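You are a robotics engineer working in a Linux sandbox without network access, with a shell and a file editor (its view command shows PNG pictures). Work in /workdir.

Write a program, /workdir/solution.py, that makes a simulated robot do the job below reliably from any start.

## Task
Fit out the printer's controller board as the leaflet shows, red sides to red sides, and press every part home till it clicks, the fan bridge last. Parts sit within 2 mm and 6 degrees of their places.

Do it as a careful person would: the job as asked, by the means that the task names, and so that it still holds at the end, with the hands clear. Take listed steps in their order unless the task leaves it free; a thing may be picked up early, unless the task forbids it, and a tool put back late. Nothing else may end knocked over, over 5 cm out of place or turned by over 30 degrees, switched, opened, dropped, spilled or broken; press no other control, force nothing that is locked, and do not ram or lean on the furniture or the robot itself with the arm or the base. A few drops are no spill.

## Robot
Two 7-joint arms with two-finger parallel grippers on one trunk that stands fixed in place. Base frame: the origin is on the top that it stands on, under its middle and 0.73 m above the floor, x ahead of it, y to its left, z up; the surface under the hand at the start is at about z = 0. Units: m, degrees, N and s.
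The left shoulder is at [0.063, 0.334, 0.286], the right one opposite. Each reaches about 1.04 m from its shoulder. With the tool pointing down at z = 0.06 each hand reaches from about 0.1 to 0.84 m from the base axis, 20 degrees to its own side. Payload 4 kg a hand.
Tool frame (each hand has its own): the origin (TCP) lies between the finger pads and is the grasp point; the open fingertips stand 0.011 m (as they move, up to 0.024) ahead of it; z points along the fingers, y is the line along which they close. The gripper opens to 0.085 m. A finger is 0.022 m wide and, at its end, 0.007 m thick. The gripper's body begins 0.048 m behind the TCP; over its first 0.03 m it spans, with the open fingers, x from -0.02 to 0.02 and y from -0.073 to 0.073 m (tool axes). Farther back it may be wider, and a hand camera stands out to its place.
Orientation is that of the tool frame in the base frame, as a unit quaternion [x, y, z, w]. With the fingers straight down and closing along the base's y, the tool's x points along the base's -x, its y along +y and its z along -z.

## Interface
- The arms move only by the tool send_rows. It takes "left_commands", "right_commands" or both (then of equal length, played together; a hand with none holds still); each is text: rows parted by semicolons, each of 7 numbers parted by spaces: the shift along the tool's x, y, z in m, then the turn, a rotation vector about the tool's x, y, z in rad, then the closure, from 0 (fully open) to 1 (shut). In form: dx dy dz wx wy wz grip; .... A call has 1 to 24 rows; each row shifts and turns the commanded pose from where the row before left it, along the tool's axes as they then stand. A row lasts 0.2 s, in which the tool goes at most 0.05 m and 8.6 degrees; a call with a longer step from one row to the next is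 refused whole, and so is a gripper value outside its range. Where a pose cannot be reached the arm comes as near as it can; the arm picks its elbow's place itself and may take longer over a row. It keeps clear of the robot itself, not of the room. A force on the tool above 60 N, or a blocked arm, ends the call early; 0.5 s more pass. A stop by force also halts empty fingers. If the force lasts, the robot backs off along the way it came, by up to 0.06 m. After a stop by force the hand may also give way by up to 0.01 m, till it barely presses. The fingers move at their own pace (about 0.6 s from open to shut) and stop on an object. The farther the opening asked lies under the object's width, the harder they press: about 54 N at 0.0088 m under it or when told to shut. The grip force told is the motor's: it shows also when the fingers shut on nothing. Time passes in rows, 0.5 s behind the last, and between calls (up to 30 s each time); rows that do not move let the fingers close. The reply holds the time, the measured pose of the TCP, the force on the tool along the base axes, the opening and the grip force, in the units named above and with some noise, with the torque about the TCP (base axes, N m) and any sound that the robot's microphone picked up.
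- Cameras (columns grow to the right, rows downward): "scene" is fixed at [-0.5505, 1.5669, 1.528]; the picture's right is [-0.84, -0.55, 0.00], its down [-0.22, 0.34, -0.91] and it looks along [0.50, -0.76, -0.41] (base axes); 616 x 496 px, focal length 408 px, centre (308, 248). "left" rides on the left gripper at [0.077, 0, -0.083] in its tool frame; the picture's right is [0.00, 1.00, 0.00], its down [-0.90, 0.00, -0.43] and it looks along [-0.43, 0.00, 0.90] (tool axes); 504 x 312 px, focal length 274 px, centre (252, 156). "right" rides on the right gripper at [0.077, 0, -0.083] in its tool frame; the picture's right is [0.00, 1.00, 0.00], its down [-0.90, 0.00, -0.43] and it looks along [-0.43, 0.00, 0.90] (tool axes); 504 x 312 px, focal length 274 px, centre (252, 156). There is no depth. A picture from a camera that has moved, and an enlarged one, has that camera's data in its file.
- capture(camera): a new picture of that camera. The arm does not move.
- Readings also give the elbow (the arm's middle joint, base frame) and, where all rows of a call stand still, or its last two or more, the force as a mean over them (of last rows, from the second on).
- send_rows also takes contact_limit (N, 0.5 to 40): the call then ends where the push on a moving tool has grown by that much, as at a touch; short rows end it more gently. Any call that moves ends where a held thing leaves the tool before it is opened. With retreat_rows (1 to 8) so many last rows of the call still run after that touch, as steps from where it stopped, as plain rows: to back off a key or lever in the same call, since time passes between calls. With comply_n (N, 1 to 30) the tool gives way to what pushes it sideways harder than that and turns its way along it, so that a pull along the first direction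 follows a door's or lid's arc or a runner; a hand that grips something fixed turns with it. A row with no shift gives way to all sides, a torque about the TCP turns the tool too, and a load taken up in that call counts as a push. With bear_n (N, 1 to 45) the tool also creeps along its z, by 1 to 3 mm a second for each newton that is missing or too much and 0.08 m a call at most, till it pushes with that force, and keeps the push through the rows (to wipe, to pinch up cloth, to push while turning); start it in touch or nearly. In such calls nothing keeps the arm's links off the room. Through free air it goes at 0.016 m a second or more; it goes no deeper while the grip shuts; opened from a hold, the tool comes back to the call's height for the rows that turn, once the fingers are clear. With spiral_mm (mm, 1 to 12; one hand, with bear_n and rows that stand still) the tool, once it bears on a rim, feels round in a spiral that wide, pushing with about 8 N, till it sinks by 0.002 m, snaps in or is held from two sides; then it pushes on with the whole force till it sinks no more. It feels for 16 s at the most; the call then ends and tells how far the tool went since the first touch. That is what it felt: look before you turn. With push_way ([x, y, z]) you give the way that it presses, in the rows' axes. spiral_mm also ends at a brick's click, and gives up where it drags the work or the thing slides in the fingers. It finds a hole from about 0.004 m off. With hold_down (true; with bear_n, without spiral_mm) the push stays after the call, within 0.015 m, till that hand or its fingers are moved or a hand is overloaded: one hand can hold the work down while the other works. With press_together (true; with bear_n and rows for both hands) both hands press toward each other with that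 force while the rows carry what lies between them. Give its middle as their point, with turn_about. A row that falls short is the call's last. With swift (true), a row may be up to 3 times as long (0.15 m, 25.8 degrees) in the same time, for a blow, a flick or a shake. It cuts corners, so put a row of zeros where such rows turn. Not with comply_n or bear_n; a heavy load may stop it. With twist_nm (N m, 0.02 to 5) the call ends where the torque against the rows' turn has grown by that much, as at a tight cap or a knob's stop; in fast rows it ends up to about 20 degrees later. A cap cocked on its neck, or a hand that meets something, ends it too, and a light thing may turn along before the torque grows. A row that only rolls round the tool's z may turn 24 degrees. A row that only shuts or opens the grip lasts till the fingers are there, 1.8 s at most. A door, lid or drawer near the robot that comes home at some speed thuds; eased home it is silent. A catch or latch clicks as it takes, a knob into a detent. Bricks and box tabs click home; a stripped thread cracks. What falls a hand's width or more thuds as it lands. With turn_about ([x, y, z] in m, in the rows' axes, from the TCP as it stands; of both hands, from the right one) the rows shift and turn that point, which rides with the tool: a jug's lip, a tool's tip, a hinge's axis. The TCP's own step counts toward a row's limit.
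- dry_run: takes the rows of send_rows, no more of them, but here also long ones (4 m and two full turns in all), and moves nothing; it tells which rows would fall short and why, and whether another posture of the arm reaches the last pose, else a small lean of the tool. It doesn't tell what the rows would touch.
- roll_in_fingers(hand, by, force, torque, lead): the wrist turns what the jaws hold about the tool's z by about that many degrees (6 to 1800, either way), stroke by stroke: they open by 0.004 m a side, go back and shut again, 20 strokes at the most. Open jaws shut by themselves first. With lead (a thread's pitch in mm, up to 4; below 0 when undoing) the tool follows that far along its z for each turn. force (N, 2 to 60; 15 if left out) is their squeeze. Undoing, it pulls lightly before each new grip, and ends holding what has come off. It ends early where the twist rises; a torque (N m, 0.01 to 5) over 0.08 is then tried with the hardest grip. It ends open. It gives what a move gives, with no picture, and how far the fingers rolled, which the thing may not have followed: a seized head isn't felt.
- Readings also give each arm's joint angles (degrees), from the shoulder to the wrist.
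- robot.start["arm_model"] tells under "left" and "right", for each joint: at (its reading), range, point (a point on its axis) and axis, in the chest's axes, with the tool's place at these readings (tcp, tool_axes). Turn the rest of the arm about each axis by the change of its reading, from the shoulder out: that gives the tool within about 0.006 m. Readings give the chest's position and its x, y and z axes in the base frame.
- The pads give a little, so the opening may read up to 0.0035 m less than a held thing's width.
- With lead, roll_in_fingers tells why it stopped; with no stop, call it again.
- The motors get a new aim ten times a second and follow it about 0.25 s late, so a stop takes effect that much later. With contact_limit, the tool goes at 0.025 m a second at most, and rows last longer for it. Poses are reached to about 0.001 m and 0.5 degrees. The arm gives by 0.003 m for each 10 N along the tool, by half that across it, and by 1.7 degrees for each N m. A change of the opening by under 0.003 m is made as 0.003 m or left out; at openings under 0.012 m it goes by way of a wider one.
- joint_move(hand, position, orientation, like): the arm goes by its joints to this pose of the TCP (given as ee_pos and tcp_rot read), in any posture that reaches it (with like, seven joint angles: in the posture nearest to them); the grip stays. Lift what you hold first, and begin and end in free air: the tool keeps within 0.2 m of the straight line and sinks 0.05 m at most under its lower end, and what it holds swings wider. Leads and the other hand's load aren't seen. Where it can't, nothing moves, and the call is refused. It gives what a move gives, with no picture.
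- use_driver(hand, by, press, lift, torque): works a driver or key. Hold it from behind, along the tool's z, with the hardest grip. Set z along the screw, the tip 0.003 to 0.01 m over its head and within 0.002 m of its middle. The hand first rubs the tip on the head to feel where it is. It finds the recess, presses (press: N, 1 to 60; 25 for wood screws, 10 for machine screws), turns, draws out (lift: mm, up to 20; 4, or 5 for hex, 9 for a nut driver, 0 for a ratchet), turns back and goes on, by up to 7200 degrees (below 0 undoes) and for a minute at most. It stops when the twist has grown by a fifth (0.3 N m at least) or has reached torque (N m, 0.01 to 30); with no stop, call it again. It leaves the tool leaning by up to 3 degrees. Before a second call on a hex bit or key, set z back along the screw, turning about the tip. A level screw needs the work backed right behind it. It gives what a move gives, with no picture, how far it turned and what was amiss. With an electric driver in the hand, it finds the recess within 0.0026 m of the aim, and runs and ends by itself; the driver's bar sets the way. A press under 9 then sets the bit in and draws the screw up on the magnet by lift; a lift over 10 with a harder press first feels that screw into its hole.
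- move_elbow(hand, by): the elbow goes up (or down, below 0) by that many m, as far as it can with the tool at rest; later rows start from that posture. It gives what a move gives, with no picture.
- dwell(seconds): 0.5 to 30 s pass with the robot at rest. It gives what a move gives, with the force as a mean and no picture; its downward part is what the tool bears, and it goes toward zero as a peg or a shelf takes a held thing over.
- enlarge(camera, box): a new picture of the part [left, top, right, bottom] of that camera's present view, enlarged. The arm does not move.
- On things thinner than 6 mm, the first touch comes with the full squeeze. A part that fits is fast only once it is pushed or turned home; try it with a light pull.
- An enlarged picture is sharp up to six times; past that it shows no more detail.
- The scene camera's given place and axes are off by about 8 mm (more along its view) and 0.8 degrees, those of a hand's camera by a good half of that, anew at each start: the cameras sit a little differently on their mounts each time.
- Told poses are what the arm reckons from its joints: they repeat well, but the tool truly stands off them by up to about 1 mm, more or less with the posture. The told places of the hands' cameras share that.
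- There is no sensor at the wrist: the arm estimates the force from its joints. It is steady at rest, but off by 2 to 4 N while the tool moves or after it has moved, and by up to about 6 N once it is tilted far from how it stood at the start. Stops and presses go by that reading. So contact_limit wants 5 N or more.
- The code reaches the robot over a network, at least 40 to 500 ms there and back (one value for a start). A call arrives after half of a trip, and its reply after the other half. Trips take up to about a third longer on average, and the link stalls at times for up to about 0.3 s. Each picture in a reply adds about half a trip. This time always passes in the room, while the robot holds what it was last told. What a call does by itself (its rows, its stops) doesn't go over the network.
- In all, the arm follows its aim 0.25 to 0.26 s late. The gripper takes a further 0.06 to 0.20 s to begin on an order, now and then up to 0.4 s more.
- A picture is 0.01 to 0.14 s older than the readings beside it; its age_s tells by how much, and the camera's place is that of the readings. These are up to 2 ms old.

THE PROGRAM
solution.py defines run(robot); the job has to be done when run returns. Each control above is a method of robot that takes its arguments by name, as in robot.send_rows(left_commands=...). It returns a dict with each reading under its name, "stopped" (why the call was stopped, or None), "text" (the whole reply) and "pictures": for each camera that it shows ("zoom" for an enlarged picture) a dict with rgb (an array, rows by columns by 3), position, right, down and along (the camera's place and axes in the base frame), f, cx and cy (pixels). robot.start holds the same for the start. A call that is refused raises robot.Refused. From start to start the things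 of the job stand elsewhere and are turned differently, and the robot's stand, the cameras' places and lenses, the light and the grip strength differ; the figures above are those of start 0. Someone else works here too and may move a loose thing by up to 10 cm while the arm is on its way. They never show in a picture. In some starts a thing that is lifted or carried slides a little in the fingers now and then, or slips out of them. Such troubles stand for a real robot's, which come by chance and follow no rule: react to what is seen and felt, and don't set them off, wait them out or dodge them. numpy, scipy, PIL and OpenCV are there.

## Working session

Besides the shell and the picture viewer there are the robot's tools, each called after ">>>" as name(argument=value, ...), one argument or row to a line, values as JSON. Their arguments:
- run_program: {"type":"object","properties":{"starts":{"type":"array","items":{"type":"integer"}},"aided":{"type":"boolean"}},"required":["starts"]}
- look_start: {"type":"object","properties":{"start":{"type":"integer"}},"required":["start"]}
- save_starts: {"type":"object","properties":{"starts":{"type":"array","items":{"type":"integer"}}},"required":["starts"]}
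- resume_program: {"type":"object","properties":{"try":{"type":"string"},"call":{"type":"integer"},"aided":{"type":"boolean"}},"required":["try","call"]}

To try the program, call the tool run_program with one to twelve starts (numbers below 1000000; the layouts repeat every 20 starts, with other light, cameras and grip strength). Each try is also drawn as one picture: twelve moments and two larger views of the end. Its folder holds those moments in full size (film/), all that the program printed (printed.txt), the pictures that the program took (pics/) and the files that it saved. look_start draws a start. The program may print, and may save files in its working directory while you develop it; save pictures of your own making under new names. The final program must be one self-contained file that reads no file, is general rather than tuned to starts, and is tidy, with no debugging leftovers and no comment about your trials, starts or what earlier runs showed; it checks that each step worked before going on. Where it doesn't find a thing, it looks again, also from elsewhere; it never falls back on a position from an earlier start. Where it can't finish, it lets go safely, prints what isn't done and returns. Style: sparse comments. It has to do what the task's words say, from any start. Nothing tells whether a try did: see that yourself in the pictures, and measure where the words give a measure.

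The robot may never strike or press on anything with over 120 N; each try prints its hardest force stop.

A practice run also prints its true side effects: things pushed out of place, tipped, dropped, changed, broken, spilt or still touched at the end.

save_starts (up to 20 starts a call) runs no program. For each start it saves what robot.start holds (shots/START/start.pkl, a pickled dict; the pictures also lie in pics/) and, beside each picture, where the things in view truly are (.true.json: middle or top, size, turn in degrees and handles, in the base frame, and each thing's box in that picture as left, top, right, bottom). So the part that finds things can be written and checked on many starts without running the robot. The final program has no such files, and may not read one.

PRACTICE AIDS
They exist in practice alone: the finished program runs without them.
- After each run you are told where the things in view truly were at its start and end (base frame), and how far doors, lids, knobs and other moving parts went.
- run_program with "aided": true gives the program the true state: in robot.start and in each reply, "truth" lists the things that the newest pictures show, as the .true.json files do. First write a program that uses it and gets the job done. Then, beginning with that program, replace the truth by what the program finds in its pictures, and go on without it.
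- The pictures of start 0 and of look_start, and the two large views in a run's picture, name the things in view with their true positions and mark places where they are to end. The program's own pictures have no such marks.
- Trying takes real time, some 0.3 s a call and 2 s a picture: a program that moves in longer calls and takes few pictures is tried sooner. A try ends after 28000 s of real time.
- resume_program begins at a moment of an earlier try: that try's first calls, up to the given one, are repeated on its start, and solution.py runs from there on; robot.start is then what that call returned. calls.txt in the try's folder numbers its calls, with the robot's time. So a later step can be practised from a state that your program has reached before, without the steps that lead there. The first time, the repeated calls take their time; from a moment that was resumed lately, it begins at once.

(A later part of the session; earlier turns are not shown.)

```bash
cd /workdir && cat dev/c_arm.py dev/d_things.py
```

```text
# ---------------------------------------------------------------- arm and gripper geometry

HANDS = ("left", "right")
OTHER = {"left": "right", "right": "left"}
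SIDE = {"left": 1.0, "right": -1.0}
JOINT_SIGN = {"left": np.array([-1.0, 1, 1, 1, 1, 1, 1]), "right": np.array([1.0, 1, -1, 1, -1, 1, -1])}
LINKS = np.array([[0, 5.4, 128.3], [0, 6.4, 210.4], [0, -6.4, 210.4], [0, -6.4, 208.4], [0, -0.2, 106], [0, 0, 167.4], [0, 0, 142.1]]) * MM
JOINT_MAX = np.radians([175, 126, 175, 145, 175, 117, 175])
JOINT_MIN = np.radians([-175, -126, -175, 2, -175, -117, -175])
JOINT_COST = np.array([1, 1, 0.8, 1, 0.4, 0.4, 0.25])
UPPER_ARM, FOREARM, HAND_LENGTH = 0.4208, 0.3144, 0.3095
FULL_OPENING = 0.0851
DOWN = np.diag([-1.0, 1.0, -1.0])
CAMERA = pose((0.077, 0, -0.083), turn((0, 1, 0), -25.55) @ turn(UP, 90))


def axis_turns(a, k):
    i, j = (k + 1) % 3, (k + 2) % 3
    R = np.zeros(a.shape + (3, 3))
    R[..., i, i] = R[..., j, j] = np.cos(a)
    R[..., j, i], R[..., i, j], R[..., k, k] = np.sin(a), -np.sin(a), 1
    return R


def forward(hand, q):
    """Joint places (the last one is the TCP) and tool axes for rows of joint angles."""
    q = np.atleast_2d(q) * JOINT_SIGN[hand]
    places, R = [np.tile([0.06, 0.33 * SIDE[hand], 0.1575], (len(q), 1))], np.eye(3)
    for i in range(7):
        R = R @ axis_turns(q[:, i], 1 if i % 2 else 2)
        places.append(places[-1] + R @ (LINKS[i] * [1, SIDE[hand], 1]))
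    return np.stack(places, 1), R * [-1, -1, 1]


SWIVEL, SHOULDER_FLIP, WRIST_FLIP = np.array(list(itertools.product(np.radians([0, -15, 15, -30, 30, -50, 50, -70, 70]), (1, -1), (1, -1)))).T


def postures(hand, T):
    """Joint angles for a fixed set of elbow swivels and branches, with each one's room to the joint ends."""
    R, aim = T[:3, :3], np.tile(T[:3, 3], (len(SWIVEL), 1))
    for _ in range(3):
        reach = aim - HAND_LENGTH * R[:, 2] - [0.06, 0.33 * SIDE[hand], 0.2858]
        length = np.clip(np.linalg.norm(reach, axis=1), 0.15, 0.733)[:, None]
        u = unit(reach)
        v = unit(UP - u[:, 2:] * u)
        ahead = (length ** 2 + UPPER_ARM ** 2 - FOREARM ** 2) / (2 * length)
        elbow = ahead * u + np.sqrt(UPPER_ARM ** 2 - ahead ** 2) * (np.cos(SWIVEL)[:, None] * v + np.sin(SWIVEL)[:, None] * np.cross(u, v))
        q1, q2 = np.arctan2(SHOULDER_FLIP * elbow[:, 1], SHOULDER_FLIP * elbow[:, 0]), SHOULDER_FLIP * np.arccos(elbow[:, 2] / UPPER_ARM)
        M = axis_turns(q1, 2) @ axis_turns(q2, 1)
        fore = unit(np.einsum("nji,nj->ni", M, length * u - elbow))
        q3, q4 = np.arctan2(fore[:, 1], fore[:, 0]), np.arccos(fore[:, 2])
        W = (M @ axis_turns(q3, 2) @ axis_turns(q4, 1)).transpose(0, 2, 1) @ (R * [-1, -1, 1])
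        s = WRIST_FLIP
        q = np.stack([q1, q2, q3, q4, np.arctan2(s * W[:, 1, 2], s * W[:, 0, 2]), s * np.arccos(np.clip(W[:, 2, 2], -1, 1)),
                      np.arctan2(s * W[:, 2, 1], -s * W[:, 2, 0])], 1) * JOINT_SIGN[hand]
        miss = T[:3, 3] - forward(hand, q)[0][:, -1]
        aim = aim + miss
    room = np.minimum(q - JOINT_MIN, JOINT_MAX - q)
    room[:, 3] = np.minimum(2 * (JOINT_MAX[3] - q[:, 3]), q[:, 3] - np.radians(12))
    room[:, 5] = np.minimum(room[:, 5], np.abs(q[:, 5]))
    return q, np.where(np.linalg.norm(miss, axis=1) < 0.003, np.degrees(room.min(1)), -1)


def tip_reach(opening):
    """How far the fingertips stand ahead of the TCP."""
    return np.sqrt(0.0571 ** 2 - (opening / 2 - 0.0049) ** 2) - 0.0325


def hand_balls(opening):
    """Balls (x, y, z, radius) that cover the gripper behind its pads, its camera and the wrist."""
    w, tip = opening / 2, tip_reach(opening)
    knuckle = 0.052 + 0.2 * w
    half = [(0, w + 0.014, tip - 0.036, 0.014), (0, (w + 0.016 + knuckle) / 2, tip / 2 - 0.055, 0.016), (0, knuckle, -0.066, 0.015),
            (0, 0.025, -0.07, 0.028), (0.055, 0.025, -0.165, 0.024)]
    middle = [(0, 0, -0.105, 0.04), (0, 0, -0.14, 0.044), (0.08, 0, -0.098, 0.025), (0.05, 0, -0.11, 0.02)]
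    return np.array(half + [(x, -y, z, r) for x, y, z, r in half] + middle)


def finger_points(opening):
    """Points on the two pads and the links right behind them."""
    pad = itertools.product(np.linspace(-11, 11, 7), (0, 3.5, 7), (0, -4, -8, -13, -19, -26))
    link = [(x, y, z) for x in (-7, 0, 7) for y, z in ((10, -8), (12.5, -13), (14, -19), (17, -26))]
    P = np.array(list(pad) + link) * MM + [0, opening / 2, tip_reach(opening)]
    return np.r_[P, P * [1, -1, 1]]


def finger_shape(opening):
    w, tip = opening / 2 / MM, tip_reach(opening) / MM
    half = [(-11, 11, w, w + 7, tip - 37.5, tip), (-7, 7, w + 7, w + 14, tip - 50, tip - 7), (-19, 19, w + 2, w + 30, -55, tip - 38)]
    boxes = [("any", *b, 0) for b in half] + [("any", x0, x1, -y1, -y0, z0, z1, 0) for x0, x1, y0, y1, z0, z1 in half]
    return Shape(boxes + [("any", -22, 22, -70, 70, -140, -48, 0)])


def chain(a, b, count, radius):
    t = np.linspace(0, 1, count)[:, None]
    P = np.asarray(a, float)[..., None, :] * (1 - t) + np.asarray(b, float)[..., None, :] * t
    return np.concatenate([P, np.full(P.shape[:-1] + (1,), radius)], -1)


def arm_balls(hand, q, opening, load=0.0):
    """Balls of upper arm (first 7), forearm (next 6), wrist and hand for rows of joint angles."""
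    P, R = forward(hand, q)
    w, tip = opening / 2, tip_reach(opening)
    local = np.r_[hand_balls(opening), [(0, s * (w + 0.004), tip - 0.012, 0.014) for s in (-1, 1)], [(0, 0, tip, load)]]
    held = np.concatenate([P[:, -1:] + local[:, :3] @ R.transpose(0, 2, 1), np.broadcast_to(local[:, 3:], (len(P), len(local), 1))], 2)
    return np.concatenate([chain(P[:, 1], P[:, 3], 7, 0.052), chain(P[:, 3], P[:, 5], 6, 0.048), chain(P[:, 5], P[:, 6], 4, 0.044)[:, 1:], held], 1)


TRUNK = np.r_[chain((0, 0, 0.01), (0, 0, 0.06), 3, 0.046), chain((0.06, 0, 0.105), (-0.07, 0, 0.105), 7, 0.029),
              chain((0, 0, 0.14), (-0.15, 0, 0.77), 24, 0.024), [(-0.11, 0, 0.83, 0.08)]]
COLUMNS = np.concatenate([chain((0.06, y, 0.01), (0.06, y, 0.29), 9, 0.051) for y in (0.33, -0.33)])


def ball_gap(a, b):
    return (np.linalg.norm(a[..., :, None, :3] - b[..., None, :, :3], axis=-1) - a[..., :, None, 3] - b[..., None, :, 3]).min((-1, -2))


def view_pose(target, distance, azimuth=0.0, lean=0.0, roll=0.0):
    """Tool pose whose camera looks at a point from above, leaning toward an azimuth."""
    tilt = turn(turn(UP, azimuth) @ [0, 1, 0], lean)
    return pose(np.asarray(target) + distance * tilt[:, 2], tilt @ turn(UP, roll) @ np.array([[0.0, 1, 0], [1, 0, 0], [0, 0, -1]])) @ inv(CAMERA)



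# ---------------------------------------------------------------- the things of the job (mm; red sides at -x, feet at z = 0)

def block(colour, x, y, half_x, half_y, z0, z1, chamfer=0.0):
    return colour, x - half_x, x + half_x, y - half_y, y + half_y, z0, z1, chamfer


def driver_shape(sink, card):
    boxes = [block(card, 0, 0, 7.55, 10.15, 8.5, 10.15), block(sink, 0, 1, 4.75, 6.95, 10.15, 12.1)]
    boxes += [block(sink, x, 1, 0.5, 6.95, 12.1, 22) for x in (-4.25, -1.42, 1.42, 4.25)]
    for x, colour in ((-6.35, "red"), (6.35, "black")):
        boxes += [block(colour, x, 0, 1.2, 10.15, 6, 8.5)] + [block("pin", x, (k - 3.5) * 2.54, 0.32, 0.32, 0, 6) for k in range(8)]
    return Shape(boxes, 0.9)


def fuse_shape(colour):
    blades = [block("metal", x, 0, 2.62, 0.4, 0, 6.55) for x in (-4.6, 4.6)]
    return Shape([block(colour, 0, 0, 9.1, 2.1, 6.55, 16.6, 0.26), block(colour, 0, 0, 9.45, 2.55, 16.6, 19, 0.4)] + blades, 0.7)


def board_shape():
    top = 11.6
    boxes = [block("navy", 0, 0, 79, 52, 0, top), block("black", 14, -8, 6.9, 6.9, top, 12.85),
             block("black", -20, -28, 12.5, 9.5, top, 21.95, 0.35), block("red", -34.5, -28, 2, 9.5, top, 21.95, 0.35),
             block("green", 18, -34, 12.4, 6, top, 23.3, 0.35), block("white", 56, -28, 6.4, 3.5, top, 21.5, 0.35)]
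    boxes += [block("black", -58, y, 11.4, 4.45, top, 21.25, 0.35) for y in (-14, -36)]
    for s in (-1, 1):
        boxes += [block("orange", 81.5 * s, 0, 1.5, 56, 0, 14.6, 0.9), block("orange", 0, 54.5 * s, 83, 1.5, 0, 14.6, 0.9),
                  block("orange", 91 * s, 0, 8, 9, 0, 4, 0.6), block("any", 92 * s, 0, 3.5, 3.5, 4, 6.5), block("any", 68 * s, 26, 3, 3, top, 23.6)]
    for x in (-42, -14, 14, 42):
        boxes += [block(colour, x + dx, 26, 2.2, 11.4, top, 20.7, 0.2) for dx, colour in ((-6.35, "red"), (6.35, "black"))]
        boxes += [block("white", x, 46, 6.6, 3.1, top, 17.6)]
    return Shape(boxes, 1.8)


TERMINALS = (-7.5, -2.5, 2.5, 7.5)
SHAPES = {
    "blue driver": driver_shape("blue", "purple"),
    "gold driver": driver_shape("gold", "green"),
    "red fuse": fuse_shape("red"),
    "blue fuse": fuse_shape("blue"),
    "relay": Shape([block("grey", 1.5, 0, 9.5, 7.95, 8, 30, 0.75), block("red", -9.5, 0, 1.5, 7.95, 8, 30, 0.75), block("gold", -6.5, 0, 0.4, 3.15, 0, 8)]
                   + [block("gold", 5, y, 2.45, 0.4, 0, 8) for y in (-4.25, 4.25)], 0.9),
    "plug": Shape([block("green", 0, 0, 10.5, 7.05, 8.4, 21.4, 0.65), block("green", 0, 0, 10.05, 3.48, 0, 8.4)]
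                  + [block("grey", x, -7.05, 1.45, 0.05, 15, 17.9) for x in TERMINALS] + [block("black", x, 0, 1.6, 1.6, 21.35, 21.45) for x in TERMINALS],
                  0.8, blank=("grey",), rings=[(x, -7.15, 16.45, 1.7, 0, -1, 0) for x in TERMINALS]),
    "stick": Shape([block("gold", 0, 0, 7.95, 3.72, 6.7, 36.9, 1.6), block("metal", 0, 0, 4.2, 1.3, 0, 6.7)], 0.9),
    "bridge": Shape([block("grey", 0, 0, 20, 20, 33, 43), block("grey", 0, 0, 74.5, 21, 30, 33)] + [block("black", x, 0, 6.4, 16.6, 0, 30) for x in (-68, 68)],
                    1.5, rings=[(0, 0, 43.05, 18.3, 0, 0, 1)]),
}
BOARD = board_shape()
HOLDERS = [
    Shape([block("white", 0, 0, 46, 75, 0, 5), block("white", 0, 55, 6.8, 3.8, 5, 16)]
          + [block("white", x, y, 9.3, 12, 5, 16) for x in (-24, 24) for y in (-48, 4)], 2.5),
    Shape([block("white", 0, 0, 46, 75, 0, 5), block("white", 0, 51, 12.9, 6.4, 5, 16), block("white", 0, -4, 12.4, 9.4, 5, 16)]
          + [block("white", x, -51, 10.8, 4.2, 5, 16) for x in (-26, 26)], 2.5),
]
LEAFLET = Shape([("any", 0, 150, -210, 210, 0, 282, 0)])
BODY = Shape([block("any", 60, y, 44, 44, 0, 290) for y in (-330, 330)] + [block("any", 0, 0, 40, 40, 0, 80), block("any", -5, 0, 90, 28, 80, 135)])

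# What goes where on the board, in the leaflet's order.
SEATS = [(name, pose(np.array(place) * MM)) for name, place in [
    ("blue driver", (-42, 26, 14.7)), ("blue driver", (-14, 26, 14.7)), ("blue driver", (14, 26, 14.7)), ("gold driver", (42, 26, 14.7)),
    ("red fuse", (-58, -14, 14.7)), ("blue fuse", (-58, -36, 14.7)), ("relay", (-20, -28, 14)), ("plug", (18, -34, 14.9)),
    ("stick", (56, -28, 14.8)), ("bridge", (0, 26, 11.6))]]


class Thing:
    def __init__(self, name, shape, T=None):
        self.name, self.shape, self.pose = name, shape, T
        self.seated = False

    @property
    def middle(self):
        return apply(self.pose, self.shape.middle)
```

```bash
cd /workdir && cat dev/e_edges.py dev/f_colour.py
```

```text
# ---------------------------------------------------------------- pictures and edge fitting

PICTURE, FOCAL = np.array([504.0, 312.0]), 273.9


class View:
    """One picture of a hand's camera, with the fingers that may hide things in it."""

    def __init__(self, arms, hand, picture):
        self.hand, self.mounts, self.rgb, self.f = hand, arms.mount, picture["rgb"], picture["f"]
        self.centre = np.array([picture["cx"], picture["cy"]]) - 0.5
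        self.size = np.array(self.rgb.shape[1::-1])
        axes = np.array([picture[k] for k in ("right", "down", "along")]).T
        self.told = pose(picture["position"], Rotation.from_matrix(axes).as_matrix())
        self.fingers = [(finger_shape(arms.opening(h)), arms.tool(h)) for h in HANDS]
        self.gain, self.nudge = arms.gain[hand], np.zeros(6)
        self.smooth = cv2.GaussianBlur(np.sqrt(self.rgb.astype(np.float32) / 255), (0, 0), 0.9)

    @property
    def pose(self):
        return self.told @ self.mounts[self.hand]

    def project(self, points, camera=None):
        Q = apply(inv(self.pose if camera is None else camera), points)
        return self.f * Q[..., :2] / np.maximum(Q[..., 2:], 0.01) + self.centre

    def rays(self, pixels):
        xy = (np.asarray(pixels) - self.centre) / self.f
        return np.concatenate([xy, np.ones(xy.shape[:-1] + (1,))], -1) @ self.pose[:3, :3].T

    def on_level(self, pixels, z):
        eye, rays = self.pose[:3, 3], self.rays(pixels)
        return eye + rays * (z - eye[2]) / np.minimum(rays[..., 2:], -1e-3)

    def inside(self, pixels, border=0):
        return ((pixels >= border) & (pixels <= self.size - 1 - border)).all(-1)

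    def hidden(self, points, others=()):
        eye, covered = self.pose[:3, 3], np.zeros(len(points), bool)
        for shape, T in [*self.fingers, *others]:
            covered |= shape.cast(apply(inv(T), eye), (points - eye) @ T[:3, :3]).min(0) < 0.997
        return covered


def find_edges(view, camera, shape, T, reach, others):
    """Model edge samples, the planes through the camera in which the picture shows them, and their weights."""
    index = shape.outline(apply(inv(T), camera[:3, 3]))
    points = apply(T, shape.points[index])
    pixels, scale = view.project(points, camera), view.f / np.maximum(apply(inv(camera), points)[:, 2], 0.01)
    along = view.project(points + 1e-4 * shape.tangents[index] @ T[:3, :3].T, camera) - pixels
    keep = view.inside(pixels, 3) & (np.linalg.norm(along, axis=1) > 0.3e-4 * scale) & ~view.hidden(points, others)
    if not keep.any():
        return index[:0], np.zeros((0, 3)), np.zeros(0), 1.0
    index, pixels, along, scale = index[keep], pixels[keep], unit(along[keep]), np.median(scale[keep])
    across, span = along[:, ::-1] * [1, -1], int(max(3, np.ceil(2 * reach * scale)))
    steps = np.arange(-span - 1, span + 2)
    grids = [(pixels[:, None] + steps[:, None] * across[:, None] + t * along[:, None]).astype(np.float32) for t in (-1.5, 0, 1.5)]
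    profile = sum(cv2.remap(view.smooth, g[..., 0], g[..., 1], cv2.INTER_LINEAR, borderMode=cv2.BORDER_REPLICATE) for g in grids) / 3
    slope, steps = np.linalg.norm(profile[:, 2:] - profile[:, :-2], axis=2), steps[2:-2]
    peaks = slope[:, 1:-1] * ((slope[:, 1:-1] >= slope[:, :-2]) & (slope[:, 1:-1] >= slope[:, 2:]))
    rows, k = np.arange(len(index)), (np.sqrt(peaks) * np.exp(-0.5 * (steps / (reach * scale + 1)) ** 2)).argmax(1)
    a, b, c = slope[rows, k], slope[rows, k + 1], slope[rows, k + 2]
    offset = steps[k] + np.clip(0.5 * (a - c) / np.minimum(a - 2 * b + c, -1e-6), -0.5, 0.5)
    found = (pixels + offset[:, None] * across - view.centre) / view.f
    planes = unit(np.c_[across, -(across * found).sum(1)])
    return index, planes, np.clip((peaks[rows, k] - 0.015) / 0.07, 0, 1), 1 / scale


def fit_edges(shape, T, views, reaches, slack=(3, 3, 3, 15, 15, 15), others=(), calibrate=False):
    """Refine a pose (slack in mm and degrees); gives it, as the first view has it, and the share of edges borne out."""
    stances = []
    for view in views:
        view.stance = next((i for i, S in enumerate(stances) if np.abs(S - view.told).max() < 0.001), len(stances))
        stances += [view.told] * (view.stance == len(stances))
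    spread = np.r_[slack, [4, 4, 4, 0.6, 0.6, 0.6] * 2, [0.4, 0.4, 0.4, 0.08, 0.08, 0.08] * len(stances)].reshape(-1, 6) * np.repeat([MM, np.pi / 180], 3)
    spread[1:3] *= 1 if calibrate else 1e-3
    if not calibrate:
        spread[3:] *= 1.5
        spread[3] *= 1e-3
    state, support = np.zeros_like(spread), 0.0
    for view in views if calibrate else ():
        state[3 + view.stance] = view.nudge
    for reach in np.array(reaches) * MM:
        H, g, good, seen = np.diag(spread.ravel() ** -2), (state / spread ** 2).ravel(), 0.0, 1e-9
        S = T @ twist(state[0])
        for view in views:
            blocks = [0, 1 + HANDS.index(view.hand), 3 + view.stance]
            camera = view.pose @ twist(state[blocks[1]] + state[blocks[2]])
            index, planes, weight, pixel = find_edges(view, camera, shape, S, reach, others)
            relative, local = inv(camera) @ S, shape.points[index]
            points, normals = apply(relative, local), planes @ relative[:3, :3]
            miss, own = (points * planes).sum(1), -np.c_[planes, np.cross(points, planes)]
            J = np.c_[normals @ twist(state[0])[:3, :3].T, np.cross(local, normals), own, own]
            good, seen = good + weight @ np.exp(-0.5 * (miss / (0.15 * MM + 0.5 * pixel)) ** 2), seen + len(index)
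            weight = weight / (1 + (miss / (0.4 * reach + 0.4 * pixel)) ** 2) / (0.3 * MM + 1.5 * pixel + 0.5 * reach) ** 2
            columns = (6 * np.array(blocks)[:, None] + np.arange(6)).ravel()
            H[np.ix_(columns, columns)] += J.T @ (J * weight[:, None])
            g[columns] += J.T @ (weight * miss)
        state, support = state - np.linalg.solve(H, g).reshape(-1, 6), good / seen
    if calibrate:
        for hand, change in zip(HANDS, state[1:3]):
            views[0].mounts[hand] = views[0].mounts[hand] @ twist(change)
    return T @ twist(state[0]), support


# ---------------------------------------------------------------- finding things by their colours

HUES = {"red": (357, 11), "orange": (26, 9), "gold": (44, 15), "green": (135, 28), "blue": (218, 16), "purple": (277, 22)}
LEVEL = np.array([1, 1, 0, 0, 0, 1])


def ramp(x, zero, one):
    return np.clip((x - zero) / (one - zero), 0, 1)


def white_balance(rgb):
    pixels = rgb.reshape(-1, 3) + 1.0
    plain = pixels[(np.ptp(pixels, axis=1) < 0.25 * pixels.max(1)) & (pixels.min(1) > 70) & (pixels.max(1) < 200)]
    return 1 / np.median(plain / plain.mean(1)[:, None], axis=0) if len(plain) else np.ones(3)


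def memberships(rgb):
    """How well each pixel passes for each colour, allowing for glare and shade, and for the bare table."""
    top, low = rgb.max(2), rgb.min(2)
    hue = cv2.cvtColor(rgb, cv2.COLOR_RGB2HSV)[..., 0]
    vivid = ramp((top - low) / (top + 25), 0.09, 0.24)
    plain, dark, bright = 1 - vivid, ramp(top, 60, 25), ramp(low, 185, 220)
    m = {name: vivid * np.exp(-0.5 * (((hue - mean + 180) % 360 - 180) / width) ** 2) for name, (mean, width) in HUES.items()}
    m["navy"] = np.maximum(plain, np.minimum(2 * m["blue"], 1) * ramp(top - low, 135, 95))
    for name in HUES:
        m[name] = np.maximum(np.minimum(1.3 * m[name], 1), plain * np.maximum(0.65 * bright, 0.5 * dark))
    m["white"] = plain * (0.5 * ramp(top, 50, 100) + 0.5 * ramp(top, 150, 200))
    m["grey"] = plain * (0.5 + 0.5 * ramp(top, 50, 90))
    m["black"] = np.maximum(dark, plain * (0.5 * ramp(top, 230, 170) + 0.5 * ramp(top, 110, 60)))
    m["metal"] = np.maximum(plain, 0.7)
    m["pin"] = np.maximum(m["gold"], 0.9 * plain)
    m["any"] = np.ones_like(top)
    return np.array([m[name] for name in COLOURS]), plain * (1 - bright) * (1 - 0.5 * dark)


class Scan:
    """What a view, or a window of it round a point, shows beyond the table and the things already known."""

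    def __init__(self, view, things=(), point=None, half=0.03):
        self.view, self.eye = view, view.pose[:3, 3]
        low, high, self.cell = np.zeros(2, int), view.size, 0.0012
        scale = view.f / np.linalg.norm(self.eye - (self.eye * [1, 1, 0] if point is None else point))
        if point is not None:
            low, high = (np.clip(view.project(point) + s * half * scale, 0, view.size).astype(int) for s in (-1, 1))
            self.cell = half / 70
        self.step = max(1, int(self.cell * scale + 0.5))
        self.corner, self.size, self.cell = low, (high - low) // self.step, self.step / scale
        high = low + self.size * self.step
        small = cv2.resize(view.rgb[low[1]:high[1], low[0]:high[0]], tuple(self.size), interpolation=cv2.INTER_AREA)
        self.rgb = (small * view.gain).astype(np.float32)
        self.member, self.known = memberships(self.rgb)
        self.rays = view.rays((np.indices(self.size).T + 0.5) * self.step + low - 0.5)
        self.depth, self.maps = np.full(small.shape[:2], 9.0), {}
        for shape, T in view.fingers + [(t.shape, t.pose) for t in things]:
            self.add(shape, T)

    def cells(self, pixels):
        return (pixels + 0.5 - self.corner) / self.step

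    def add(self, shape, T):
        margin = int(np.ceil(1.1 * MM / self.cell))
        cells = self.cells(self.view.project(apply(T, shape.corners)))
        x0, y0, x1, y1 = np.clip(np.r_[cells.min(0) - margin, cells.max(0) + margin + 1], 0, np.tile(self.size, 2)).astype(int)
        if x0 == x1 or y0 == y1:
            return
        box = np.s_[y0:y1, x0:x1]
        hits = shape.cast(apply(inv(T), self.eye), self.rays[box].reshape(-1, 3) @ T[:3, :3]).reshape(-1, y1 - y0, x1 - x0)
        colours = np.where(np.isfinite(hits.min(0)), np.array([COLOURS.index(c) for c in shape.colours])[hits.argmin(0)], -1)
        for c in np.unique(colours[colours >= 0]):
            near = cv2.dilate(np.uint8(colours == c), np.ones((2 * margin + 1,) * 2))
            self.known[box] = np.maximum(self.known[box], near * self.member[c][box])
        self.depth[box], self.maps = np.minimum(self.depth[box], hits.min(0)), {}

    def evidence(self, blur):
        if blur not in self.maps:
            sigma = max(0.3, blur * MM / self.cell)
            self.maps[blur] = np.array([cv2.GaussianBlur(m - np.maximum(self.known, 0.5), (0, 0), sigma) for m in self.member])
        return self.maps[blur]

    def score(self, shape, poses, blur, count):
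        """Area (mm2) in which a shape at each pose would explain the picture, less that in which it would not."""
        toward = np.einsum("nji,nj->ni", poses[:, :3, :3], self.eye - poses[:, :3, 3]) - shape.middle
        keys, which = np.unique((toward @ DIRECTIONS.T).argmax(1), return_inverse=True)
        points, colours, area = (np.array(a)[which] for a in zip(*(shape.look(k, count) for k in keys)))
        relative = inv(self.view.pose) @ poses
        Q = points @ relative[:, :3, :3].transpose(0, 2, 1) + relative[:, None, :3, 3]
        cells = self.cells(self.view.f * Q[..., :2] / np.maximum(Q[..., 2:], 0.01) + self.view.centre)
        u, v = (np.clip(cells[..., k], 0, self.size[k] - 1).astype(int) for k in (0, 1))
        seen = (np.abs(cells[..., 0] - u) < 1.5) & (np.abs(cells[..., 1] - v) < 1.5) & (Q[..., 2] < self.depth[v, u] + 0.004)
        return (self.evidence(blur)[colours, v, u] * seen).sum(1) * area


def search(shape, poses, scans, stages, random, free=1, count=100, settle=None):
    """Hill climbing from many poses; stages are (kept, tries, mm, degrees). Gives poses and scores, the best first."""
    def rate(candidates, blur):
        return sum(scan.score(shape, candidates, blur, count) for scan in scans)

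    for kept, tries, mm, degrees in stages:
        blur = 1.0 if mm > 1.5 else 0.3
        scores = rate(poses, blur)
        poses = poses[np.argsort(-scores)[:kept]]
        steps = random.normal(size=(len(poses), tries, 6)) * np.repeat([mm * MM, np.radians(degrees)], 3) * free
        steps *= np.linspace(0, 1.3, tries)[:, None] ** 0.5
        moved = np.repeat(poses[:, None], tries, 1)
        middle = moved[..., :3, :3] @ shape.middle + moved[..., :3, 3] + steps[..., :3]
        moved[..., :3, :3] = Rotation.from_rotvec(steps[..., 3:].reshape(-1, 3)).as_matrix().reshape(len(poses), tries, 3, 3) @ moved[..., :3, :3]
        moved[..., :3, 3] = middle - moved[..., :3, :3] @ shape.middle
        moved = settle(moved.reshape(-1, 4, 4)) if settle else moved.reshape(-1, 4, 4)
        scores = rate(moved, blur).reshape(len(poses), tries)
        poses, scores = moved[np.arange(len(poses)) * tries + scores.argmax(1)], scores.max(1)
    order = np.argsort(-scores)
    return poses[order], scores[order]
```

```bash
cd /workdir && cat dev/g_find.py dev/h_motion.py
```

```text
# ---------------------------------------------------------------- finding the things of the job

ROUGH = [(50, 12, 3, 14), (24, 20, 2, 9), (12, 24, 1.2, 5), (8, 24, 0.6, 3)]
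REACHES = (2, 1.6, 1.2, 1, 0.8, 0.6, 0.45, 0.3)
ANY_TURN = Rotation.random(1000, random_state=1).as_matrix()
ON_FACE = [np.array([turn(UP, yaw) @ turn(axis, degrees) for yaw in range(0, 360, 15)])
           for axis, degrees in (((1, 0, 0), 0), ((1, 0, 0), 90), ((1, 0, 0), 180), ((1, 0, 0), 270), ((0, 1, 0), 90), ((0, 1, 0), 270))]
KEY_COLOURS = {"blue driver": ("blue", "purple"), "gold driver": ("gold", "green"), "red fuse": ("red",), "blue fuse": ("blue",),
               "relay": ("red",), "plug": ("green",), "stick": ("gold",)}


def placed(shape, turns, middles):
    poses = np.tile(np.eye(4), (len(turns), 1, 1))
    poses[:, :3, :3], poses[:, :3, 3] = turns, middles - turns @ shape.middle
    return poses


def above_table(shape):
    def settle(poses):
        lowest = (poses[:, 2, :3] @ shape.corners.T).min(1) + poses[:, 2, 3]
        poses[:, 2, 3] += np.clip(lowest, -0.0005, 0.023) - lowest
        return poses
    return settle


def showing(views, point, radius=0.008):
    """The views in which a point is well inside and not behind a finger."""
    return [v for v in views if v.inside(v.project(point), radius * v.f / np.linalg.norm(point - v.pose[:3, 3])) and not v.hidden(point[None])[0]]


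def guesses(shape, point, scans, random):
    """Poses, lying on a face or at any slant, in which a shape near a point would explain the colours; the best first."""
    settle, found = above_table(shape), []
    for turns in ON_FACE:
        seeds = placed(shape, np.tile(turns, (4, 1, 1)), point + random.normal(0, 0.003, (4 * len(turns), 3)))
        poses, scores = search(shape, settle(seeds), scans, [(10, 10, 3, 8), (5, 16, 1.6, 5), (3, 20, 0.7, 3)], random, LEVEL + [0, 0, 1, 0, 0, 0], settle=settle)
        found += zip(scores[:2], poses)
    seeds = placed(shape, ANY_TURN, point + random.normal(0, 0.002, (len(ANY_TURN), 3)))
    poses, scores = search(shape, settle(seeds), scans, ROUGH, random, settle=settle)
    return sorted(found + list(zip(scores[:4], poses)), key=lambda f: -f[0])


def refine(shape, poses, scans, others=(), slack=(3, 3, 3, 15, 15, 15)):
    """Edge fit from several poses; gives the best pose, its edge support and its colour score for each view."""
    results = []
    for T in poses:
        T, support = fit_edges(shape, T, [s.view for s in scans], REACHES, slack, others)
        results.append((T, support, np.mean([s.score(shape, T[None], 0.3, 400)[0] for s in scans])))
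    return max(results, key=lambda r: 200 * r[1] + r[2])


def nearby(things, point, reach=0.03):
    return [(t.shape, t.pose) for t in things if t.shape.distance(apply(inv(t.pose), point[None]))[0] < reach]


def identify(names, point, scans, things, random):
    """The part, of those named, that is best seen near a point: name, pose, edge support, colour score."""
    tries = sorted(((guesses(SHAPES[name], point, scans, random), name) for name in names), key=lambda t: -t[0][0][0])
    results = []
    for found, name in tries:
        least = tries[0][0][0][0] - 0.25 * abs(tries[0][0][0][0]) - 25 * len(scans)
        poses = [T for score, T in found[:8] if score > least]
        if poses:
            results.append((name, *refine(SHAPES[name], poses, scans, nearby(things, point))))
    return max(results, key=lambda r: 200 * r[2] + r[3])


def bench_grid(board, z, cell):
    x, y = np.meshgrid(np.arange(-0.08, 0.5, cell), board.pose[1, 3] + np.arange(-0.4, 0.4, cell), indexing="ij")
    return np.dstack([x, y, np.full_like(x, z)])


def from_above(scan, image, grid):
    pixels = (scan.cells(scan.view.project(grid)) - 0.5).astype(np.float32)
    return cv2.remap(image.astype(np.float32), pixels[..., 0], pixels[..., 1], cv2.INTER_LINEAR)


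def find_parts(scans, board, things, random, area=None):
    """All parts that explain the coloured spots which the known things do not; the surest first."""
    grid, hues, found = bench_grid(board, 0.012, 0.002), [c for c in HUES if c != "orange"], []
    open_cells = np.ones(grid.shape[:2]) if area is None else 1.0 * (np.linalg.norm(grid[..., :2] - area[0][:2], axis=2) < area[1])
    spots = {}
    for _ in range(24):
        for scan in scans:
            if scan not in spots:
                base = np.maximum(scan.known, scan.member[COLOURS.index("orange")])
                spots[scan] = np.array([from_above(scan, np.maximum(scan.member[COLOURS.index(c)] - base, 0), grid) for c in hues])
        total = sum(spots.values())
        heat = cv2.GaussianBlur(total.max(0), (0, 0), 2) * open_cells
        i, j = np.unravel_index(heat.argmax(), heat.shape)
        if heat[i, j] < 0.12:
            break
        open_cells *= np.linalg.norm(grid - grid[i, j], axis=2) > 0.009
        amounts = total[:, max(i - 8, 0):i + 9, max(j - 8, 0):j + 9].sum((1, 2))
        names = [name for name, keys in KEY_COLOURS.items() if sum(amounts[hues.index(c)] for c in keys) > 0.25 * amounts.max()]
        near = [Scan(view, things + [t for _, t in found], grid[i, j]) for view in showing([s.view for s in scans], grid[i, j])]
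        if not near:
            continue
        name, T, support, score = identify(names, grid[i, j], near, things, random)
        debug("spot", grid[i, j], round(heat[i, j], 2), len(near), name, round(support, 2), round(score))
        if 200 * support + score > 85 and score > 5:
            found.append((200 * support + score, Thing(name, SHAPES[name], T)))
            for scan in scans:
                if scan.view.inside(scan.view.project(grid[i, j]), -40):
                    scan.add(SHAPES[name], T)
                    del spots[scan]
    return [thing for _, thing in sorted(found, key=lambda f: -f[0])]


def level_poses(xs, ys, yaws, base=np.eye(3)):
    return np.array([pose((x, y, 0), R) for R in [turn(UP, yaw) @ base for yaw in yaws] for x in xs for y in ys])


def find_board(view, random):
    seeds = level_poses(np.arange(0.14, 0.42, 0.008), np.arange(-0.3, 0.5, 0.008), (-100, -90, -80))
    poses, scores = search(BOARD, seeds, [Scan(view)], [(40, 20, 4, 4), (10, 30, 2, 2), (4, 30, 1, 1)], random, LEVEL, 300)
    debug("board", poses[0][:3, 3], scores[0])
    return Thing("board", BOARD, poses[0]) if scores[0] > 500 else None


def calibrate(board, views, random):
    """Find the board's pose together with the way each camera sits on its hand."""
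    for view in views:
        seeds = np.array([shifted(board.pose, (x * MM, y * MM, 0)) for x in range(-22, 23, 2) for y in range(-22, 23, 2)])
        T = search(BOARD, seeds, [Scan(view)], [(6, 20, 2, 1), (3, 24, 1, 0.5), (2, 24, 0.5, 0.2)], random, LEVEL, 1200)[0][0]
        view.nudge = untwist(inv(view.pose) @ board.pose @ inv(T) @ view.pose)
    board.pose, support = fit_edges(BOARD, board.pose, views, (2, 2, 1.5, 1.5, 1, 1, 1, 0.7, 0.7, 0.5, 0.5, 0.4, 0.3, 0.3), (20, 20, 0.5, 0.1, 0.1, 5), calibrate=True)
    return support


def find_leaflet(scans, board):
    """Its foot is a long step from table to paper behind the board; its ends are steps along its leaning face."""
    def steps(T, along, across, axis):
        grid, total = apply(T, along[:, None] + across), 0
        for scan in scans:
            image = from_above(scan, np.log(scan.rgb.max(2) + 20), grid)
            image[(image == 0) | scan.view.hidden(grid.reshape(-1, 3)).reshape(image.shape)] = np.nan
            rise = np.nan_to_num(image[4:] - image[:-4])
            total = total + np.clip(rise, -0.3, 0.3).mean(1)
        return along[2:-2, axis], cv2.blur(total, (1, 3)).ravel()

    tries = []
    for yaw in range(-8, 9, 2):
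        T = pose(board.pose[:3, 3], turn(UP, yaw))
        x, rise = steps(T, np.arange(0.09, 0.28, 0.002)[:, None] * [1, 0, 0], np.arange(-0.17, 0.17, 0.005)[:, None] * [0, 1, 0], 0)
        tries.append((rise.max(), T @ pose((x[rise.argmax()], 0, 0), turn((0, 1, 0), 20))))
    T = max(tries, key=lambda t: t[0])[1]
    y, rise = steps(T, np.arange(-0.31, 0.31, 0.002)[:, None] * [0, 1, 0], np.arange(0.005, 0.08, 0.004)[:, None] * UP, 1)
    return Thing("leaflet", LEAFLET, T @ pose((0, y[(rise[:-210] - rise[210:]).argmax()] + 0.21, 0)))


def find_holders(scans, board, random):
    holders = []
    seeds = level_poses(np.arange(0.05, 0.42, 0.025), board.pose[1, 3] + np.arange(-0.4, 0.401, 0.025), range(0, 180, 20))
    for _ in HOLDERS:
        poses, scores = search(HOLDERS[0], seeds, scans, [(20, 20, 10, 8), (6, 30, 4, 4), (3, 30, 1.5, 1.5)], random, LEVEL, 200)
        if scores[0] < 2000:
            break
        near = [s.view for s in scans]
        fits = [(*fit_edges(shape, poses[0] @ pose(R=turn(UP, yaw)), near, (4, 3, 2, 1.5, 1, 0.7), (5, 5, 0.1, 0.1, 0.1, 5)), shape)
                for shape in HOLDERS for yaw in (0, 180)]
        T, _, shape = max(fits, key=lambda f: f[1])
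        debug("holder", scores[0], [round(f[1], 2) for f in fits])
        holders.append(Thing("holder", shape, T))
        for scan in scans:
            scan.add(shape, T)
    return holders


def find_bridge(scans, board):
    """The fan is a dark ring between a lighter hub and a lighter frame; the deck's edges tell which way it points."""
    grid, r = bench_grid(board, 0.043, 0.002), np.hypot(*np.indices((25, 25)) - 12) * 2
    zones = [np.float32(zone / zone.sum()) for zone in ((r > 10) & (r < 17), r < 6.5, (r > 19.5) & (r < 24))]
    heat = 0
    for scan in scans:
        level = np.log(scan.rgb.max(2) + 20)
        valid = cv2.erode(from_above(scan, scan.depth > (0.045 - scan.eye[2]) / np.minimum(scan.rays[..., 2], -0.01), grid), np.uint8(r < 20)) > 0.9
        image = from_above(scan, level, grid)
        ring, hub, rim = (cv2.filter2D(image, -1, zone) for zone in zones)
        spread = np.sqrt(np.maximum(cv2.filter2D(image ** 2, -1, zones[0]) - ring ** 2, 0))
        heat = heat + valid * np.maximum(np.minimum(hub, rim) - ring - 0.4 * spread, 0)
    heat, best = cv2.GaussianBlur(heat, (0, 0), 0.8), (None, 0.0)
    for _ in range(3):
        point = grid[np.unravel_index(heat.argmax(), heat.shape)]
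        views = showing([s.view for s in scans], point, 0.015)
        if heat.max() > 0.05 and views:
            tries = [fit_edges(SHAPES["bridge"], pose(point * [1, 1, 0], turn(UP, yaw)), views, (4, 3, 2, 1), (3, 3, 1, 0.3, 0.3, 8)) for yaw in range(0, 180, 8)]
            result = fit_edges(SHAPES["bridge"], max(tries, key=lambda t: t[1])[0], views, REACHES, (3, 3, 3, 3, 3, 3))
            debug("fan", point, heat.max(), len(views), result[1])
            best = max(best, result, key=lambda b: b[1])
        heat = heat * (np.linalg.norm(grid - point, axis=2) > 0.02)
    return Thing("bridge", SHAPES["bridge"], best[0]) if best[1] > 0.45 else None

# ---------------------------------------------------------------- moving the arms

class Trouble(Exception):
    """A step did not work out; the caller looks again and retries."""


def rows_between(start, goal, closure, step=0.04, degrees=8.0):
    d = inv(start) @ goal
    spin = untwist(d)[3:]
    n = int(max(1, np.ceil(np.linalg.norm(d[:3, 3]) / step), np.ceil(np.degrees(np.linalg.norm(spin)) / degrees)))
    return [[*Rotation.from_rotvec(-spin * i / n).apply(d[:3, 3] / n), *spin / n, closure] for i in range(n)]


class Arms:
    """Both arms, their cameras, and the things that they have to keep clear of."""

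    def __init__(self, robot):
        self.robot, self.reply = robot, robot.start
        self.closure = {h: 0.0 for h in HANDS}
        self.mount = {h: np.eye(4) for h in HANDS}
        self.load = {h: None for h in HANDS}
        self.things = []
        self.sounds = []
        self.random = np.random.default_rng(0)

    def call(self, control, **arguments):
        self.reply = {**self.reply, **getattr(self.robot, control)(**arguments)}
        self.sounds += [line for line in self.reply["text"].splitlines() if line.startswith("sound")]
        return self.reply

    def tool(self, hand):
        return pose(self.reply[hand + "_ee_pos"], Rotation.from_quat(self.reply[hand + "_tcp_rot"]).as_matrix())

    def joints(self, hand):
        return np.radians(self.reply[hand + "_joint angles"])

    def opening(self, hand):
        return self.reply[hand + "_opening"]

    def force(self, hand):
        return np.array(self.reply[hand + "_wrist_force"])

    def send(self, hand, rows, **options):
        for i in range(0, len(rows), 24):
            text = "; ".join(" ".join(f"{v:.6f}" for v in row) for row in rows[i:i + 24])
            if self.call("send_rows", **{hand + "_commands": text}, **options)["stopped"]:
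                break
        return self.reply["stopped"]

    def still(self, hand, count):
        return [[0, 0, 0, 0, 0, 0, self.closure[hand]]] * count

    def line(self, hand, goal, step=0.03, settle=2, **options):
        """Straight move; gives the reason if it was stopped."""
        rows = rows_between(self.tool(hand), goal, self.closure[hand], step)
        return self.send(hand, rows + self.still(hand, settle), **options)

    def set_opening(self, hand, width):
        self.closure[hand] = float(np.clip(1 - width / FULL_OPENING, 0, 1))
        self.send(hand, self.still(hand, 3))

    def balls(self, hand, q=None, opening=None):
        q = self.joints(hand) if q is None else q
        opening = self.opening(hand) if opening is None else opening
        return arm_balls(hand, q, opening, 1.3 * self.load[hand].shape.radius if self.load[hand] else 0.0)

    def room_gap(self, balls, things):
        centres, radii = balls[..., :3].reshape(-1, 3), balls[..., 3].ravel()
        free = centres[:, 2] - radii
        for thing in things:
            local = apply(inv(thing.pose), centres)
            near = np.linalg.norm(local - thing.shape.middle, axis=1) - radii < thing.shape.radius + 0.05
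            if near.any():
                free[near] = np.minimum(free[near], thing.shape.distance(local[near]) - radii[near])
        return free.reshape(balls.shape[:-1]).min(-1)

    def standing(self):
        return [t for t in self.things if t.pose is not None and t not in self.load.values()]

    def own_gap(self, hand, balls):
        columns = COLUMNS[COLUMNS[:, 1] * SIDE[hand] < 0]
        return np.min([ball_gap(balls, np.r_[TRUNK, columns]), ball_gap(balls[:, 11:], COLUMNS), ball_gap(balls[:, 14:], balls[:, :5])], 0)

    def clearance(self, hand, q, opening=None, other=True):
        balls = self.balls(hand, q, opening)
        free = np.minimum(self.own_gap(hand, balls), self.room_gap(balls[:, 4:], self.standing()))
        return np.minimum(free, ball_gap(balls, self.balls(OTHER[hand])[0]) - 0.01) if other else free

    def choices(self, hand, goal, then=(), opening=None, other=True, margin=0.008):
        """Good postures at a goal from which the poses in 'then' can be reached too, the cheapest first."""
        q, room = postures(hand, goal)
        last = q
        for T in then:
            following, more = postures(hand, T)
            room = np.where(np.abs(following - last).max(1) < 1.3, np.minimum(room, more), -1)
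            index = np.flatnonzero(room > 5)
            if len(index):
                room[index[self.own_gap(hand, self.balls(hand, following[index], opening)) < 0.004]] = -1
            last = following
        index = np.flatnonzero(room > 5)
        if len(index):
            index = index[self.clearance(hand, q[index], opening, other) > margin]
        cost = np.abs(q - self.joints(hand)) @ JOINT_COST + 2.5 * np.abs(SWIVEL) + 15 / np.maximum(room, 1)
        return [(cost[i], q[i]) for i in sorted(index, key=lambda i: cost[i])]

    def path_clear(self, hand, a, b):
        t = np.linspace(0, 1, 3 + int(np.abs(b - a) @ JOINT_COST / 0.05))
        q = a + (b - a) * t[:, None]
        tcp = forward(hand, q)[0][:, -1]
        along = np.clip((tcp - tcp[0]) @ unit(tcp[-1] - tcp[0]), 0, np.linalg.norm(tcp[-1] - tcp[0]))
        stray = np.linalg.norm(tcp - tcp[0] - along[:, None] * unit(tcp[-1] - tcp[0]), axis=1).max()
        if stray > 0.17 or tcp[:, 2].min() < min(tcp[0, 2], tcp[-1, 2]) - 0.04:
            return False
        free = self.clearance(hand, q)
        travelled = np.abs(b - a) @ JOINT_COST * t
        needed = np.minimum(0.02, np.minimum(free[0] + 0.03 * travelled, free[-1] + 0.03 * travelled[::-1]) - 0.003)
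        return bool((free >= needed).all())

    def route(self, hand, goal):
        """Joint waypoints from the present posture to a goal posture, or None."""
        start = self.joints(hand)
        if self.path_clear(hand, start, goal):
            return [goal]
        outward, inward = [], []
        for trial in range(60):
            via = start + (goal - start) * self.random.uniform(0.1, 0.9) + self.random.normal(0, 0.05 + 0.01 * trial, 7)
            via[1] -= np.sign(via[1]) * self.random.uniform(0, 0.4)
            via = np.clip(via, JOINT_MIN + 0.15, JOINT_MAX - 0.1)
            if self.clearance(hand, via)[0] < 0.03:
                continue
            first, second = self.path_clear(hand, start, via), self.path_clear(hand, via, goal)
            if first and second:
                return [via, goal]
            for a, b in [(via, v) for v in inward[-3:] if first] + [(v, via) for v in outward[-3:] if second]:
                if self.path_clear(hand, a, b):
                    return [a, b, goal]
            outward += [via] * first
            inward += [via] * second
        return None

    def follow(self, hand, way, goal):
        for q in way:
            places, R = forward(hand, q)
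            T = goal if q is way[-1] else pose(places[0, -1], R[0])
            self.call("joint_move", hand=hand, position=T[:3, 3].tolist(), like=np.degrees(q).tolist(),
                      orientation=Rotation.from_matrix(T[:3, :3]).as_quat().tolist())
            if self.reply["stopped"]:
                raise Trouble(f"the {hand} arm was stopped: {self.reply['stopped']}")

    def travel(self, hand, goal, then=(), may_park=True):
        """Go to a pose through free air; the other arm makes way if it has to."""
        for _, q in self.choices(hand, goal, then)[:4]:
            way = self.route(hand, q)
            if way:
                try:
                    return self.follow(hand, way, goal)
                except self.robot.Refused as refusal:
                    debug("refused", refusal)
        if not may_park:
            raise Trouble(f"no way for the {hand} arm")
        self.park(OTHER[hand])
        self.travel(hand, goal, then, may_park=False)

    def park(self, hand):
        """Take a hand out to its own side, keeping its turn if it can."""
        spot = np.array([0.3, 0.55 * SIDE[hand], 0.33])
        if np.linalg.norm(self.tool(hand)[:3, 3] - spot) < 0.02:
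            return
        goals = [pose(spot, turn(UP, a) @ DOWN) for a in range(0, 360, 45)]
        for goal in sorted(goals, key=lambda T: min([c for c, _ in self.choices(hand, T)], default=99))[:3]:
            try:
                return self.travel(hand, goal, may_park=False)
            except Trouble:
                continue
        raise Trouble(f"the {hand} arm cannot make way")

    def picture(self, hand, point=None, size=None):
        """The whole view, or an enlargement in which a thing of that size at that point fits."""
        if point is None:
            return View(self, hand, self.call("capture", camera=hand)["pictures"][hand])
        x, y, z = apply(inv(self.tool(hand) @ CAMERA @ self.mount[hand]), point)
        half = PICTURE / 2 / np.clip(PICTURE[1] * z / (FOCAL * size), 1, 6)
        centre = np.clip(PICTURE / 2 + FOCAL * np.array([x, y]) / z, half, PICTURE - half)
        box = np.r_[centre - half, centre + half].tolist()
        return View(self, hand, self.call("enlarge", camera=hand, box=box)["pictures"]["zoom"])
```

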